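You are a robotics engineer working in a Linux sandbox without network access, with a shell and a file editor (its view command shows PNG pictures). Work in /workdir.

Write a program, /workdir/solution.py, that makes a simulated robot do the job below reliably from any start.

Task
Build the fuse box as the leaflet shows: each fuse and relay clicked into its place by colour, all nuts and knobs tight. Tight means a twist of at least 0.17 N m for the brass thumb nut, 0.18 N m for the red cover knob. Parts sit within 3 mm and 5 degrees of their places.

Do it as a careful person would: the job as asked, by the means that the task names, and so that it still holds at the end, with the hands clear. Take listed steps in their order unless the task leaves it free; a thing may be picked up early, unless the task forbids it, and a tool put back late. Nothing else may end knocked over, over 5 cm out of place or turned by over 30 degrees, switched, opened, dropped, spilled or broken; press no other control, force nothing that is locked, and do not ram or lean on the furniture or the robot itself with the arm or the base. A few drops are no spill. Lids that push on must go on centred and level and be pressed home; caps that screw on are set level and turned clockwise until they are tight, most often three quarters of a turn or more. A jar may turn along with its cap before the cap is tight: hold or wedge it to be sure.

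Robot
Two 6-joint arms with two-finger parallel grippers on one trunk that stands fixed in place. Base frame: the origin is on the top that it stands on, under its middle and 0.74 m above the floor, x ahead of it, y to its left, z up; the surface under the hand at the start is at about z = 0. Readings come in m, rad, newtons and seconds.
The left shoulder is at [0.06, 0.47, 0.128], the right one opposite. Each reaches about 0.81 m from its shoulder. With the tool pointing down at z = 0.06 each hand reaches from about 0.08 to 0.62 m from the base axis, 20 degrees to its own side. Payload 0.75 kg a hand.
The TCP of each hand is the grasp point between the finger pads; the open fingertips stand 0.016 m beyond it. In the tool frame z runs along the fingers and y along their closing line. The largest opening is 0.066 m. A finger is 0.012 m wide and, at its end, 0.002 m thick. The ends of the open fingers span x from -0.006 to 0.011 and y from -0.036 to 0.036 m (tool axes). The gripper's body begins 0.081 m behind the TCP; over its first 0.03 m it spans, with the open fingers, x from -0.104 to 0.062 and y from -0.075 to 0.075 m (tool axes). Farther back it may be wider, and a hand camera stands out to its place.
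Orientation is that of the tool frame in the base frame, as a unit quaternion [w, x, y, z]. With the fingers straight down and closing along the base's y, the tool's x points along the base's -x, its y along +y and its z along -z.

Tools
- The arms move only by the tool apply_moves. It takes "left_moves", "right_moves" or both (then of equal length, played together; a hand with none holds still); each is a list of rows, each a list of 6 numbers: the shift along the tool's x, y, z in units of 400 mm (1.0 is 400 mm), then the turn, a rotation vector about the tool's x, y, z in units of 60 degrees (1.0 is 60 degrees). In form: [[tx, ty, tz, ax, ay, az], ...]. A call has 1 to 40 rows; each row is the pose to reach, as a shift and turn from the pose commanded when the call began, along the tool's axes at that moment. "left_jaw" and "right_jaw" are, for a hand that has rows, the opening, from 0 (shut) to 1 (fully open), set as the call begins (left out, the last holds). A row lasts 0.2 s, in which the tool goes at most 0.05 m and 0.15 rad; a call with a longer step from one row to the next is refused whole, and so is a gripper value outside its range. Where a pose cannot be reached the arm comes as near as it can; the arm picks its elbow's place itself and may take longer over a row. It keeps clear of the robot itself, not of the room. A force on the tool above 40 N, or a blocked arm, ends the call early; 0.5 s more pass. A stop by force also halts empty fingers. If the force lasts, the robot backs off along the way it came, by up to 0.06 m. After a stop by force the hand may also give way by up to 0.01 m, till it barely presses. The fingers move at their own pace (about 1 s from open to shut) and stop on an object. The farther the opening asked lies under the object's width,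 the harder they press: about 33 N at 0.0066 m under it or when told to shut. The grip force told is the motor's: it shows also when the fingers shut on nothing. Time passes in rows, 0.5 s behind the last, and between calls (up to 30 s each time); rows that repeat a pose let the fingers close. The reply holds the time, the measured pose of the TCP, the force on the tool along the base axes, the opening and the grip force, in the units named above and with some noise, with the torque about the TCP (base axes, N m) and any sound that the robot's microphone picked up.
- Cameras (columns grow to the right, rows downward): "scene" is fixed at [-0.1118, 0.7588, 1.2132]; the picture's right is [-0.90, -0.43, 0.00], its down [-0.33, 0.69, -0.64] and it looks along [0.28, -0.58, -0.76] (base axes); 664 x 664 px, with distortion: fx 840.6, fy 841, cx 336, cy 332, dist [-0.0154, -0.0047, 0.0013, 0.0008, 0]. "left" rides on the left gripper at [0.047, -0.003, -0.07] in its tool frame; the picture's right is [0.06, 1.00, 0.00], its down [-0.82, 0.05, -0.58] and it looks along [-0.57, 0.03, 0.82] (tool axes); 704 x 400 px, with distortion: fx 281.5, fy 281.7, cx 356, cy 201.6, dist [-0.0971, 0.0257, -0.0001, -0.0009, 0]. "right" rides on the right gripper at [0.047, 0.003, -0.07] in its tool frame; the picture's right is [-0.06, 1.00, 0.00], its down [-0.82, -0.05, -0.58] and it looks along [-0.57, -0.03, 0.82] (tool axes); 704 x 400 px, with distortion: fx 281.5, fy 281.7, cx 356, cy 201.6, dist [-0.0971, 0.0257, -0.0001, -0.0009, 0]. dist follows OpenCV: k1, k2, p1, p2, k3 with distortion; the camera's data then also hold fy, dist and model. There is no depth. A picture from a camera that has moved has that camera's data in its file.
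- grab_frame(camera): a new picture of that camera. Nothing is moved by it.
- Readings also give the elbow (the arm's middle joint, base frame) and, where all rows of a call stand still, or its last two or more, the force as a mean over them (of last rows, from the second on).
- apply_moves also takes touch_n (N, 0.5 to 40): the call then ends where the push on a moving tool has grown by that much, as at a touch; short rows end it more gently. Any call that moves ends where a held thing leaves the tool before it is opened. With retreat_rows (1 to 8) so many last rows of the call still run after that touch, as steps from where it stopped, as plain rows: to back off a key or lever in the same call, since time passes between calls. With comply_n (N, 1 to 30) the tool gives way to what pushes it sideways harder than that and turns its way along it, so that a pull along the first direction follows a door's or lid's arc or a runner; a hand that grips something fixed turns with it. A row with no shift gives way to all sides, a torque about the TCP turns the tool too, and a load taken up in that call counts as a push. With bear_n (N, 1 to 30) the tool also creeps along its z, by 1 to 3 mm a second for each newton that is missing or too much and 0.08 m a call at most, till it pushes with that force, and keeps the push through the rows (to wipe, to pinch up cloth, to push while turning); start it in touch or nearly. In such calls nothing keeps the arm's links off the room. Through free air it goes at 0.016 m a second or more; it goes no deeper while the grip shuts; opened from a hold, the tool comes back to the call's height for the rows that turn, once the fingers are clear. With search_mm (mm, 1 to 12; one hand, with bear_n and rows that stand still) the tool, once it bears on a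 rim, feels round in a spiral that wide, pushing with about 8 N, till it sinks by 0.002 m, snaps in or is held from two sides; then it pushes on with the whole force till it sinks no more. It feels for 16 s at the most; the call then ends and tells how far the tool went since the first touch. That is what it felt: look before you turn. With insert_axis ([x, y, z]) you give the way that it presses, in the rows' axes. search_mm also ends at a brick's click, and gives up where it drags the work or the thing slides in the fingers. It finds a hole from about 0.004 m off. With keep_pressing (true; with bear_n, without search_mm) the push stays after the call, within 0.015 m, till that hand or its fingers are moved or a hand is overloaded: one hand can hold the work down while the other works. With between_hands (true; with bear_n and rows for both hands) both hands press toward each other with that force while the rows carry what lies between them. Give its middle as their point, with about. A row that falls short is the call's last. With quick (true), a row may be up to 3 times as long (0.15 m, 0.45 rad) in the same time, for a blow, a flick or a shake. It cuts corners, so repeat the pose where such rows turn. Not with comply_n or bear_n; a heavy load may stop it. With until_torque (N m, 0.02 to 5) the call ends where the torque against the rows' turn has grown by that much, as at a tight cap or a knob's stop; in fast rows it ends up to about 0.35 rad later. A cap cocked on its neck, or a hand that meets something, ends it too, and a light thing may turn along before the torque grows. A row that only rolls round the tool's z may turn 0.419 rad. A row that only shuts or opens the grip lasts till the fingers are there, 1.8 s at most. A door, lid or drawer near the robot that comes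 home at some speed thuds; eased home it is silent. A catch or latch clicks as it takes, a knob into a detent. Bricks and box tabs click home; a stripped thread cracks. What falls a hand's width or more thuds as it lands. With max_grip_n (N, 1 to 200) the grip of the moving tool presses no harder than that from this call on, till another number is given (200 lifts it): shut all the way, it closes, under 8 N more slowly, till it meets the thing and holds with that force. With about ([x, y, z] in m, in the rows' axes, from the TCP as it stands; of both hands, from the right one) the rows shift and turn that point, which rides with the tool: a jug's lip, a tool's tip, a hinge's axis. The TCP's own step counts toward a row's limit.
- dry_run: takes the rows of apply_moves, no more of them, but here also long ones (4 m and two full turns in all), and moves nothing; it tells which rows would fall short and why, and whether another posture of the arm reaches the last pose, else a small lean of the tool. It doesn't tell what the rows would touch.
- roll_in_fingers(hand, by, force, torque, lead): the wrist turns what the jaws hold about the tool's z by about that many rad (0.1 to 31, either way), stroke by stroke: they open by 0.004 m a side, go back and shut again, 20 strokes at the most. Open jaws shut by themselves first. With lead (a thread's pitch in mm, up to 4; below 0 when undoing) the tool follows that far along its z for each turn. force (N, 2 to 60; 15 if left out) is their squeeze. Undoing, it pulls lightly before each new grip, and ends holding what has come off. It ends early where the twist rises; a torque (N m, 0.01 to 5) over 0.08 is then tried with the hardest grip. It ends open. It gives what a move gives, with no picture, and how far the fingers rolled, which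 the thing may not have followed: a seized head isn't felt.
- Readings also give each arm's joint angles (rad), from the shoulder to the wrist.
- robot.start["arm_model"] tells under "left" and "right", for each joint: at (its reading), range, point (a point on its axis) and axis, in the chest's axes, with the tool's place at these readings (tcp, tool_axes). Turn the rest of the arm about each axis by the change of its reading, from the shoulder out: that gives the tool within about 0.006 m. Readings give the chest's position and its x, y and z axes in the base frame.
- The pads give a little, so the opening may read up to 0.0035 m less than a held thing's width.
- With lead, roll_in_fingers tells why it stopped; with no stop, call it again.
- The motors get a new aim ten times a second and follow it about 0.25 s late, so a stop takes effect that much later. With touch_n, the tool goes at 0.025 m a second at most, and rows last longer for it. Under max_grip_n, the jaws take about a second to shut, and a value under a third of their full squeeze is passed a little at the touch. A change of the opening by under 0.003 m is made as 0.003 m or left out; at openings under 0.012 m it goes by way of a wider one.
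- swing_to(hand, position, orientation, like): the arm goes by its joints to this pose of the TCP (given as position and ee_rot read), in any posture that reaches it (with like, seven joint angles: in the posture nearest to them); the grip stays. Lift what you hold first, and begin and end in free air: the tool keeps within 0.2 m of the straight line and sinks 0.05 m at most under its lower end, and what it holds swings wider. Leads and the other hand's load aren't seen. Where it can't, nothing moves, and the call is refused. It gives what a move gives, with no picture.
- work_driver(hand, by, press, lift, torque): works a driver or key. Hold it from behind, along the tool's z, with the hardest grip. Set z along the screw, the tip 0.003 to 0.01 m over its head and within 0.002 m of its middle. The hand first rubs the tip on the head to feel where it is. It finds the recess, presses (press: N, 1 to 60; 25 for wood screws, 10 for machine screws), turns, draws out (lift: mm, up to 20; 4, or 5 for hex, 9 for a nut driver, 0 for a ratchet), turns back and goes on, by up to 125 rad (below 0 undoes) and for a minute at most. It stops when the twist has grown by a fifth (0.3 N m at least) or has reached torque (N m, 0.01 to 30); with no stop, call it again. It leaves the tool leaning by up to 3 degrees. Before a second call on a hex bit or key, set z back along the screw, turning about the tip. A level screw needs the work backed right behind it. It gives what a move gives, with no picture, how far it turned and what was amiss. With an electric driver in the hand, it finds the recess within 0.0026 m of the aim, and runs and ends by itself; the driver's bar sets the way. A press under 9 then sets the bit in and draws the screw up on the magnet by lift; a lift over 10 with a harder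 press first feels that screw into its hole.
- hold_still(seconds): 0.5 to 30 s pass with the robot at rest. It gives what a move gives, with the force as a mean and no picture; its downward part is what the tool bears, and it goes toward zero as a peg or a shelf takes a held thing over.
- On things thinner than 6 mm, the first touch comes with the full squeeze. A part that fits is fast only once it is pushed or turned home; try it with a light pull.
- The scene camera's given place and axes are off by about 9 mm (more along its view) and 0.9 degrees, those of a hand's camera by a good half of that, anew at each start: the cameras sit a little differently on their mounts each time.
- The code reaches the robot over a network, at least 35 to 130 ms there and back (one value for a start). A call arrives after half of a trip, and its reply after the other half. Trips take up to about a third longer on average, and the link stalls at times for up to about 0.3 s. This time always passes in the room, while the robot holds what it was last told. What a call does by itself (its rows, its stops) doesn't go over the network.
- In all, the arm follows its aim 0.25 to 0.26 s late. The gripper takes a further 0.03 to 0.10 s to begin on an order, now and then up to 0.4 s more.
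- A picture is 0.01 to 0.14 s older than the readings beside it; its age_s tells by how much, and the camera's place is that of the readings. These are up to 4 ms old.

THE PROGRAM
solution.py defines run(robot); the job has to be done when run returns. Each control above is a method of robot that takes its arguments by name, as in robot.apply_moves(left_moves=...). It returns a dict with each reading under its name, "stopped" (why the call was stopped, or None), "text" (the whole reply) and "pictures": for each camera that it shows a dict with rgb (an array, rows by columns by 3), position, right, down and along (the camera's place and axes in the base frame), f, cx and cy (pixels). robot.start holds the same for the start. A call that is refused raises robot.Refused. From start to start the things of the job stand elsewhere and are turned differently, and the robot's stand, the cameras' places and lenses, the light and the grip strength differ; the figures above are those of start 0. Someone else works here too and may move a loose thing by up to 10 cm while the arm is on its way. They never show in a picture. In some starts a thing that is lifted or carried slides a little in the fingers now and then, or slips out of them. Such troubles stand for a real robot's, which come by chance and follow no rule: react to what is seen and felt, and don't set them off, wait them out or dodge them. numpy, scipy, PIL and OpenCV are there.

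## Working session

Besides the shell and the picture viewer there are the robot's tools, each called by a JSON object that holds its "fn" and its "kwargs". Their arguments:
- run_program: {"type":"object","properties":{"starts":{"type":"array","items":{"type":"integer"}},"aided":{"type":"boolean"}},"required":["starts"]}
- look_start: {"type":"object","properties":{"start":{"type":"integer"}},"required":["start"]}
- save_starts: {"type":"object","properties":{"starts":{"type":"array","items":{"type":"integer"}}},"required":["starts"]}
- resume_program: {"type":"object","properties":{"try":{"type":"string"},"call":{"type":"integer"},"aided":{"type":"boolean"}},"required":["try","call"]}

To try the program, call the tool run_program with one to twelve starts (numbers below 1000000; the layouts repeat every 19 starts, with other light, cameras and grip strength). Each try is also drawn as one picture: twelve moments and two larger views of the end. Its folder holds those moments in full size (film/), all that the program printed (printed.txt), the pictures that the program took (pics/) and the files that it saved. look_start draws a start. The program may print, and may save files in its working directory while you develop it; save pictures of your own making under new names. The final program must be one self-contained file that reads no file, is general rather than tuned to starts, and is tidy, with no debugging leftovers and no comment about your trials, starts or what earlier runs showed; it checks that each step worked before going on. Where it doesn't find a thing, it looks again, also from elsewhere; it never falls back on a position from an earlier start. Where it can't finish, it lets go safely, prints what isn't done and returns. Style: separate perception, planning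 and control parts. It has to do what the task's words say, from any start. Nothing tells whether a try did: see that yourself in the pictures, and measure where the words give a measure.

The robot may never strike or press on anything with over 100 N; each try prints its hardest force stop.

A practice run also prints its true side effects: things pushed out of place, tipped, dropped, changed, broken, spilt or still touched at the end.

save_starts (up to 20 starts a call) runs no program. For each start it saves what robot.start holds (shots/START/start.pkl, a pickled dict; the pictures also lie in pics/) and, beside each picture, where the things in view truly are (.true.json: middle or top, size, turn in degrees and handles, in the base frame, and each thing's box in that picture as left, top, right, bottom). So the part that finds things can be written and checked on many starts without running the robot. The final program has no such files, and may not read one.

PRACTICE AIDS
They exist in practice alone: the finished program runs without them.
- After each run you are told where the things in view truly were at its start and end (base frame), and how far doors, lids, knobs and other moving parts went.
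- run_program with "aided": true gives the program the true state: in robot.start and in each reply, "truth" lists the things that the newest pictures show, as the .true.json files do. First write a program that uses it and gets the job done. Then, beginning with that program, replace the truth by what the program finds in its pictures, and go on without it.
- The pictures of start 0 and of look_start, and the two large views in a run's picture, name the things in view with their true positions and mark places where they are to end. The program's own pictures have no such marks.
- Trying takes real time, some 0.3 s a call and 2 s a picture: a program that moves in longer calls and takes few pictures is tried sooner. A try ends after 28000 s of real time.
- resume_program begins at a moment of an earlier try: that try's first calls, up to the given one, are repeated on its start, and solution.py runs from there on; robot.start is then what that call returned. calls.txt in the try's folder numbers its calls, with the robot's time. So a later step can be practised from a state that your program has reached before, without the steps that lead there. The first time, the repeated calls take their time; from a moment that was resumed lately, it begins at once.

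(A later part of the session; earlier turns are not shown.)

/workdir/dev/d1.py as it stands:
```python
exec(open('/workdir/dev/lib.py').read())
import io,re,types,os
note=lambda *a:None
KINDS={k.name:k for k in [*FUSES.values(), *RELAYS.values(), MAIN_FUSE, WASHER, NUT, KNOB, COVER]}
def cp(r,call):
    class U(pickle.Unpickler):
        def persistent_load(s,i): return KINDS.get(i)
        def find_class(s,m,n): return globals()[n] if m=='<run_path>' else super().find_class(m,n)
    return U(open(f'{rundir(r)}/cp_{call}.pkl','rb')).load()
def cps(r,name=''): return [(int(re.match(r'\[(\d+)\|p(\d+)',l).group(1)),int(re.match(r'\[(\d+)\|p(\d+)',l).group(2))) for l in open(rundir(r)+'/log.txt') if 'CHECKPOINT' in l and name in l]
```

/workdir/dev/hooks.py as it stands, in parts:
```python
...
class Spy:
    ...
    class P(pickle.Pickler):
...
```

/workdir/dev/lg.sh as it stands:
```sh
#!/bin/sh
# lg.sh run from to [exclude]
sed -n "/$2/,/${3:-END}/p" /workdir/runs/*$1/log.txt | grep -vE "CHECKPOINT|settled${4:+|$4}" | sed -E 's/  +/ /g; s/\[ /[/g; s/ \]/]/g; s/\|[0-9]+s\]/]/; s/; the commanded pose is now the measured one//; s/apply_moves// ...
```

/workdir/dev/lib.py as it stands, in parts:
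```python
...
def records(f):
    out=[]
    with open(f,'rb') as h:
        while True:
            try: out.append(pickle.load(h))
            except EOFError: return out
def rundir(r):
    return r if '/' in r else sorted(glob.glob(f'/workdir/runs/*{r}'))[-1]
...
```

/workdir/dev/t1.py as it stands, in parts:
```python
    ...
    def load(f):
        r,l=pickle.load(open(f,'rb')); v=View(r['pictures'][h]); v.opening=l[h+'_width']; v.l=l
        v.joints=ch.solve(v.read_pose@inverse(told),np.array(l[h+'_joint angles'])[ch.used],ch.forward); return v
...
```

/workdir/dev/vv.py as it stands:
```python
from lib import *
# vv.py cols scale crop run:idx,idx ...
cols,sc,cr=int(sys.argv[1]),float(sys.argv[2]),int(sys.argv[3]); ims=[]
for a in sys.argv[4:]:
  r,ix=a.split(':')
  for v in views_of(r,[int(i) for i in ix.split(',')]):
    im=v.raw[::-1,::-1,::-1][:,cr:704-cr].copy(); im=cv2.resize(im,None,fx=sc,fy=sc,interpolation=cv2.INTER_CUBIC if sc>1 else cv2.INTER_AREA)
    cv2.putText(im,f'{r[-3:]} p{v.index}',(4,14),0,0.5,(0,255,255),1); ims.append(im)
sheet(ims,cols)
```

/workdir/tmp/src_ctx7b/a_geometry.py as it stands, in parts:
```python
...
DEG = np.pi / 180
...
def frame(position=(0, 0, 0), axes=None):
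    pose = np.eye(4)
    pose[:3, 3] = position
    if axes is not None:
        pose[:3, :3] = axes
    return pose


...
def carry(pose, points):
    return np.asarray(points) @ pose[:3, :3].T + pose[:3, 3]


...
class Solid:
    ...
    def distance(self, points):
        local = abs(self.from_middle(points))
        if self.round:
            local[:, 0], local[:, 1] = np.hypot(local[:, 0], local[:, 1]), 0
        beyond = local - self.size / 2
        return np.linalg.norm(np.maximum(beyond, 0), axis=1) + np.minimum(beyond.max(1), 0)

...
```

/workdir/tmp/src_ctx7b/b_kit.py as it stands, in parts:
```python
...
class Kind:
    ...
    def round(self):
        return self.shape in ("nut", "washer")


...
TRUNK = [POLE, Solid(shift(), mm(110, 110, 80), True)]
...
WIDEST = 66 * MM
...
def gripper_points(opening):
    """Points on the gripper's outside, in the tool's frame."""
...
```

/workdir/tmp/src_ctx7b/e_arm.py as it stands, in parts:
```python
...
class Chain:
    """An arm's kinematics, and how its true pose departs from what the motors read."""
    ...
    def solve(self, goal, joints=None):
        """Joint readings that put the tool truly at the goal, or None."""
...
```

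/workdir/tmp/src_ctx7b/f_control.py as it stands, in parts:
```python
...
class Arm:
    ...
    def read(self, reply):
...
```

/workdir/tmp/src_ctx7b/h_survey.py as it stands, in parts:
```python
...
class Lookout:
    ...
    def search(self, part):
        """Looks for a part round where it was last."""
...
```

```bash
cd /workdir/dev; cat > dry4.py <<'E'
exec(open('/workdir/dev/d1.py').read())
from collections import Counter
out,cds=pickle.load(open('../runs/020_start87/dry.pkl','rb')); chs=[]
for cd in cds: ch=Chain.__new__(Chain); ch.__dict__=cd; chs.append(ch)
C=Counter();B=[]
G=gripper_points(WIDEST)
def links(ch,j):
    pose=np.eye(4); P=[]
    for axis,pivot,angle in zip(ch.axes,ch.pivots,j-ch.rest):
        P.append(carry(pose,pivot)); R=cv2.Rodrigues(axis*angle)[0]; pose=pose@frame(pivot-R@pivot,R)
    return np.array(P)
for i,(b,h,l,z,way,r) in enumerate(out):
    ch=chs[i%2]; t=r['text']; m=re.search(r'short: row ([\d, ]+) \(row \d+: ([^;]*);',t)
    C[m.group(2) if m else t[:50]]+=1
    if m and 'body' in m.group(2):
        k=int(m.group(1).split(',')[0])
        if k>8:
            p=way[k-1]; j=ch.solve(p)
            if j is not None: B.append((ch,p,j,b,h,l,z))
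if __name__=='__main__':
  print(C,len(B))
  R=[]
  for ch,p,j,b,h,l,z in B:
    q=carry(p,G); d=np.min([s.distance(q) for s in TRUNK],0); L=links(ch,j); f=np.linspace(L[2],L[4],20)
    R.append((d.min()*1000,*G[d.argmin()]*1000,*q[d.argmin()]*1000,np.hypot(*f[:,:2].T).min()*1000,ch.sense,l/DEG,z*1000))
  R=np.array(R); print(np.percentile(R[:,0],[1,5,25,50,75,95,99]))
  for r in R[np.argsort(-R[:,0])][np.r_[0:20,20:len(R):20]]: print(r.round(0))
E
python3 dry4.py; cat > /tmp/q.py <<'E'
exec(open('/workdir/dev/d1.py').read())
for d in sorted(glob.glob('/workdir/runs/016_start*')):
  M=records(d+'/moves.pkl'); print(d[-2:],len(M),[(m['call'],round(np.linalg.norm(m['miss'][:3])*1000)) for m in M if not m['push'] and np.linalg.norm(m['miss'][:3])>.009][:14])
E
python3 /tmp/q.py
```

```text
Counter({'every row is in reach': 468, "the arm would meet the robot's body": 286, 'joint 6 at its end (1 is at the shoulder)': 143, 'joint 5 at its end (1 is at the shoulder)': 2, 'joint 2 at its end (1 is at the shoulder)': 1}) 285
[-27.72 -25.27 -19.5  -13.46  -9.9   -6.76  -2.41]
[ 12. -82. -25. -95. -26. -32. 254.  71.   1.  23. 200.]
[  2. -82.  25. -95. -20.  25. 185.  95.  -1.   0.  90.]
[  1. -82.  25. -95. -12.  28. 145. 105.  -1.   0.  50.]
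[ -3. -82.  25. -95.  -5.  27. 185. 105.  -1.  -0.  90.]
[ -4. -35. -54. -81.  26.  -6. 211.  80.   1.  -0. 130.]
[ -5. -82.  25. -95. -20.  16. 115.  90.  -1.   0.  20.]
[ -5.  64. -15. -60.  24.   7.  76.  30.  -1. -26.  50.]
[ -6.  22.  65. -54.  37.  26.  74.  93.  -1.   0.  20.]
[ -6. -26.  65. -54. -15. -40.  74.  95.   1.   0.  20.]
[ -6. -26.  65. -54.   6. -43.  74.  95.   1.   0.  20.]
[ -6. -16.  50. -20.  24. -43.  44. 132.   1. -18.  20.]
[ -6.  18.  56. -34.  40.  29.  54.  84.  -1.  -0.  20.]
[ -6. -20. -56. -34.  49.  -5.  54.  90.   1.  -0.  20.]
[ -6.  18.  56. -34.  48.  -5.  54.  95.   1.   0.  20.]
[ -7.  64.   0. -60.  14.  19. 103.   3.  -1. -35.  90.]
[ -7.  18.  56. -34.  48.   6.  54.  93.  -1.   0.  20.]
[ -7.  18.  56. -34.  31.  36.  54.  89.   1.  -0.  20.]
[ -7.  11.  56. -34.  44. -19.  54.  97.  -1.   0.  20.]
[ -7.  18.  56. -34.  47.   8.  54. 105.   1.   0.  20.]
[ -7.  18.  56. -34.  43.  21.  54.  94.  -1.  -0.  20.]
[ -8. -20. -56. -34.  -3.  47.  53.  88.  -1.   3.  20.]
[ -9.  18. -56. -34.  40. -23.  54.  94.  -1.   0.  20.]
[ -9.  18. -56. -34.  20.  41.  54. 105.  -1.  -0.  20.]
[-10. -12.  45.  -8.  32. -31.  63. 144.   1. -27.  50.]
[-11.  64. -15. -60.  32. -12.  69.  36.  -1. -31.  50.]
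[-12.   8. -50. -20.  43.   5.  68. 101.  -1. -12.  50.]
[-13. -20. -56. -34.   7.  41.  59. 147.  -1. -27.  20.]
[-14.   0. -75. -81.  13.  -9. 131.  84.  -1.  -0.  50.]
[-16. -35.  75. -81.   6. -13. 137. 111.   1. -13.  50.]
[ -18. -104.   25.  -95.  -11.    5.  185.  105.   -1.   -0.   90.]
[-20. -35. -75. -81.   8.  -5. 131.  90.   1.  -0.  50.]
[ -22. -104.   25.  -95.    1.    8.  115.  105.    1.   -0.   20.]
[-24.   0.  75. -81.  -2.   6. 165.  58.  -1. -23.  90.]
[ -27. -104.   25.  -95.    0.   -3.  185.  105.   -1.    0.   90.]
57 291 []
59 208 []
60 164 [(151, 9)]
61 199 []
62 317 [(224, 10), (816, 13), (827, 13), (862, 12), (892, 12)]
63 293 [(774, 10)]
64 170 []
66 196 []
70 267 []
72 197 []
74 173 []
75 296 [(786, 10)]
```

```bash
cd /workdir/dev; ./lg.sh 018_start87 927 946 | cut -c1-170; ./lg.sh 016_start62 796 900 | cut -c1-150; python3 vv.py 2 0.85 0 018_start87:239,244 016_start62:113,116
```

```text
[337|p98] laid orange fuse [389.5 -610.2 12.6 0. -114.6 -0.2] lean 44 [-3.8, 1.7, -1.3]
[346|p101] discovered orange fuse [375.18 -609.95 3.03] [-1. 0. -0.] 160 0.83 110
[927|p238] laid red knob [150.4 70.1 0.5 0.2 0.2 0.] lean 1 [0.1, -2.7, 0.7]
[930|p238] STEP part 20 (red knob) right 0.0 180.0
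[933|p239] locate red knob [151.5 69.7 -1.1 -0. 0. 0.] [1.12 -0.44 -1.06] 44 0.92
[933|p239] room 17.1
[945|p239] grasp red knob tips [2.22 4.24 7.4] w 0.0 22.4
[946|p239] SETBACK part 20 (red knob) the fingers missed the red knob
[373|p73] stroke 5.79 z 43.7 tips [0.17 0.74 8.43] [-0.07, 0.11, 0.07] 0.0213
[376|p74] box [186.7 -151.5 0. 0.1 0.1 -99.2] [0.2 -0.2 -0.2] 127 0.88
[376|p74] nut [0.3 0.2 -0.1 -0. -0. -0.] 0.92
[382|p74] stroke 5.79 z 42.6 tips [0.24 1.19 8.11] [0.08, 0.03, -0.01] 0.0213
[385|p75] box [186.1 -151.7 -0.1 0.1 0.1 -99.5] [0.2 -0.5 -0.3] 127 0.88
[385|p75] nut [0.4 0. -0. -0. 0. -0.] 0.87
[388|p75] <   12 (right hand): TQ 
[389|p75] stroke 2.1 z 42.1 tips [-0.83 0.12 9.03] [0.13, -0.1, -0.12] 0.0213
[392|p76] box [186. -151.7 0. 0.1 0.1 -99.5] [0. -0.2 -0.1] 130 0.88
[392|p76] nut [0.4 0.2 -0. -0. 0. -0.] 0.92
[402|p76] <   4 (right hand): TQ 
[403|p76] tighten 0.065 True 0.0213
[406|p76] STEP part 6 (grey relay) right 0.0 180.0
[408|p77] locate grey relay [298.2 -480.7 16.1 0. 0.1 -90.5] [0.41 1.25 0.08] 51 0.78
[413|p77] grasp grey relay tips [-0.76 1.34 -0.46] w 0.0269 30.3
[416|p78] hold [0. -0.1 0.5 -0.3 -0.5 0.1] 62 0.95
[416|p78] box [185.6 -152. -0.1 0. -0. -99.3] [0.4 -0.3 0.2] 98 0.96
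[419|p78] dipped [0.2 0.3 8.6 0.2 0.5 0.] [1.6, 3.0, 1.6]
[420|p78] in [0.1 0.3 5.2 0.1 0.1 0.1] [0.3, 0.5, 14.4]
[421|p78] <  None {'heard': 'snap'}
[421|p78] press 23 [1.5, 4.8, 25.2] [0.07 0.16 -0.02]
[425|p78] STEP part 7 (blue relay) right 0.0 180.0
[427|p79] locate blue relay [298.9 -364.4 16. 0. 0. -90.7] [0.27 1.57 0.04] 51 0.78
```

View /workdir/tmp/a.png

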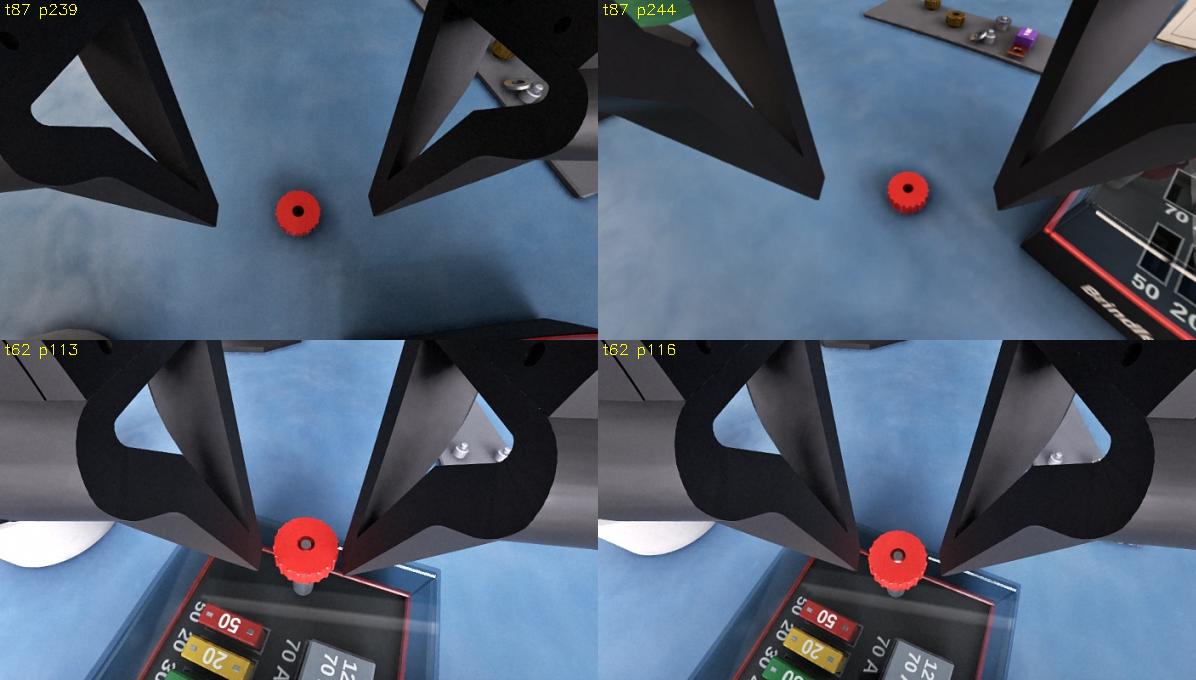

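```bash
cd /workdir/dev; cat > l3.sh <<'E'
#!/bin/sh
awk -F'[][|]' -v a=$2 -v b=$3 '$2+0>=a && $2+0<=b' /workdir/runs/$1/log.txt | sed 's/  */ /g; s/\[ /[/g; s/(the readings are.*//' | cut -c1-${4:-130}
E
chmod +x l3.sh; ./l3.sh 018_start87 933 946 170; ./l3.sh 016_start62 800 865 150; cat > /tmp/q.py <<'E'
exec(open('/workdir/dev/d1.py').read())
for r,a,b in (('018_start87',933,946),('016_start62',808,830)):
  for m in records(rundir(r)+'/moves.pkl'):
    if a<=m['call']<=b: print('M',m['call'],m['side'],m['goal'],(m['got']-m['goal'])*1000,m['miss'][:3]*1000)
  for m in records(rundir(r)+'/nudges.pkl'):
    if a<=m['call']<=b: print('N',m['call'],m['change']*1000,(m['got']-m['before'])*1000)
E
python3 /tmp/q.py
```

```text
[933|p239|2472s] locate red knob [151.5 69.7 -1.1 -0. 0. 0. ] [1.12 -0.44 -1.06] 44 0.92
[933|p239|2472s] room 17.1
[943|p239|2488s] settled 7 [-1.11 1.95 2.69] [0.07 1.56 0. 2. -0.18 1.4 0.07 -0.67 0. 2. -0.8 1.95]
[945|p239|2491s] grasp red knob tips [2.22 4.24 7.4 ] w 0.0 22.4
[946|p239|2492s] SETBACK part 20 (red knob) the fingers missed the red knob
[946|p239|2492s] CHECKPOINT 946 setback
[800|p113|1564s] box [194.4 -153.4 -0.1 -0. -0. -102.2] [-0.5 1.3 -0.4] 117 0.73
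[800|p113|1564s] nut [0.9 0.8 -0.1 -0. -0. -0. ] 0.92
[809|p113|1577s] settled 7 [0.68 -1.81 4.13] [0.08 5. 0. 1.79 2. 0. 0.08 -1.77 0. -0.08 -0.8 0. ]
[811|p113|1584s] < apply_moves stopped in row 19 (left hand): the torque grew by the amount asked; the commanded pose is now the measured one {}
[812|p113|1586s] stroke 3.48 z 66.8 tips [-1.69 3.89 10.65] [0.2, 0.02, -0.09] 0.0241
[815|p114|1590s] box [197.2 -153.9 -0. -0. -0. -102.7] [-0.1 2.8 -0.5] 103 0.65
[815|p114|1590s] nut [1. 0.9 -0.1 -0. 0. -0. ] 0.97
[824|p114|1604s] settled 7 [1.3 -2.2 14.07] [0.08 0.2 0. 0.32 2. 2. 0.08 3.03 0. 1.39 -0.8 2. ]
[825|p114|1605s] SETBACK part 19 (red knob) the fingers missed it
[825|p114|1605s] CHECKPOINT 825 setback
[831|p115|1618s] find box [194.9 -153.7 -0.2 0.1 0. -104.3] 667 0.82
[836|p116|1633s] box [195.1 -153.7 0.1 -0. 0. -104.1] [-0.1 0.2 0.1] 110 0.62
[836|p116|1633s] nut [0.7 -0.1 -0. 0. 0. 0. ] 1.0
[845|p116|1647s] settled 7 [-0.19 0.94 0.59] [0.08 0.3 0. 0.32 1.32 2. 0.08 3.61 0. 1.39 -0.69 2. ]
[847|p116|1649s] < apply_moves stopped in row 2 (left hand): the torque grew by the amount asked; the commanded pose is now the measured one {}
[848|p116|1650s] stroke 0.05 z 66.7 tips [0.7 -1.2 6.34] [-0.17, -0.06, 0.0] 0.0244
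[851|p117|1653s] box [194.7 -153.2 -0. -0. 0. -104. ] [-0.4 -0.6 0.2] 95 0.61
[851|p117|1653s] nut [1. -0.1 -0.1 -0. 0. -0. ] 0.88
[859|p117|1665s] settled 7 [0.3 -0.03 8.64] [0.08 -3.9 0. 0.11 1.94 2. 0.08 5. 0. 1.6 -0.8 2. ]
[860|p117|1666s] SETBACK part 19 (red knob) the fingers missed it
[860|p117|1666s] CHECKPOINT 860 setback
M 934 right [1.41 0.77 0.98 0.06 1.35 0.03] [-0.88  4.85 -5.32  2.1   2.04  0.69] [ 0.16  0.52 -1.1 ]
M 935 right [1.41 0.79 1.   0.06 1.31 0.03] [ -0.66   7.98 -14.88   0.34   7.67   0.11] [ 0.57  1.56 -0.08]
N 936 [ 0.   -0.    0.    0.    7.56 -0.  ] [ 0.02 -0.54 -9.22  3.74 16.75 -2.35]
N 937 [ 0.    5.38  0.   -0.    0.    0.  ] [ -1.42  16.84 -15.51   5.89  10.17  -4.61]
N 938 [ 0.   -3.17  0.   -4.57  5.69  0.  ] [-0.17 -0.21 -1.34 -0.21  8.33  0.06]
N 939 [ 0.  -0.   0.  -3.9 -0.   0. ] [-0.04 -0.79 -8.51 -2.04  7.17 -0.74]
N 940 [ 0.    3.12  0.   -0.    0.    0.  ] [ -0.02   3.62 -12.79   5.63  12.    -2.61]
N 941 [-2.83  6.35  0.    0.    0.    0.  ] [ -2.39  16.11 -18.64   2.81   8.68   0.08]
N 942 [ 0.    0.    0.   -3.99 10.36  0.  ] [-0.38 -0.5  -8.6  -0.14 17.33 -0.85]
N 943 [ 0.    5.35  0.   -0.    0.    0.  ] [  0.26   8.26 -14.73   3.15  10.33   0.72]
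N 944 [ 0.   11.26  0.    0.    0.    0.  ] [ -0.79  14.5  -24.69   4.32  16.88  -1.4 ]
M 816 left [ 1.27  0.71  0.97 -0.02  1.5   2.94] [  0.41 -19.7   -6.47  -3.83   0.5   20.78] [ 1.13 -1.77 12.58]
M 827 left [ 1.27  0.72  0.88 -0.02  1.59  2.96] [ -0.25 -21.91  -2.89  -1.61   0.95  24.18] [ 0.64 -0.52 12.73]
M 829 left [0.08 0.07 1.63 0.   1.83 0.07] [-2.69  1.64  0.62  0.47  2.06 -3.47] [-0.34  0.78 -0.51]
M 830 right [1.18 0.01 1.65 0.02 1.76 0.02] [-6.37  5.34 -2.04 -1.08 -0.17 -2.63] [ 2.35 -0.01 -1.16]
N 808 [ 0.    9.36  0.   -3.49  6.5   0.  ] [ -0.35   9.39 -16.65  -2.85  15.62  -0.22]
N 809 [0.   9.19 0.   0.   6.18 0.  ] [  0.21  10.72 -16.82  -0.84  14.34   0.03]
N 812 [0. 0. 0. 0. 0. 0.] [ 2.91  0.24 -6.75 -0.41  7.23 16.93]
N 817 [  0.    23.14   0.     2.82   6.6  -20.27] [-0.52  0.04 -2.69 -1.02  8.25  0.88]
N 818 [  0.    24.64   0.     5.14   0.   -21.73] [ 0.01 -0.08 -7.68  3.4   3.27 -0.13]
N 819 [  0.    28.89   0.     0.     5.66 -21.6 ] [  0.36   8.35 -15.85  -2.18  17.77   0.08]
N 820 [  0.    29.32   0.     2.99   3.36 -21.22] [ -0.11  10.39 -13.07   2.11  11.4   -0.14]
N 821 [  0.    26.15   0.     0.     4.37 -21.18] [-0.01  7.75 -6.02 -1.89  3.63 -0.5 ]
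N 822 [  0.    21.72   0.     3.05   6.26 -20.7 ] [-0.28  0.98 -3.   -0.24  9.47 -0.15]
N 823 [  0.    22.46   0.     3.98  -0.   -20.84] [ 0.01  5.42 -3.5   3.91  0.32 -0.04]
N 824 [  0.    18.96   0.     0.     0.   -20.76] [  0.12   1.54 -15.32  -2.66  11.07  -0.01]
```

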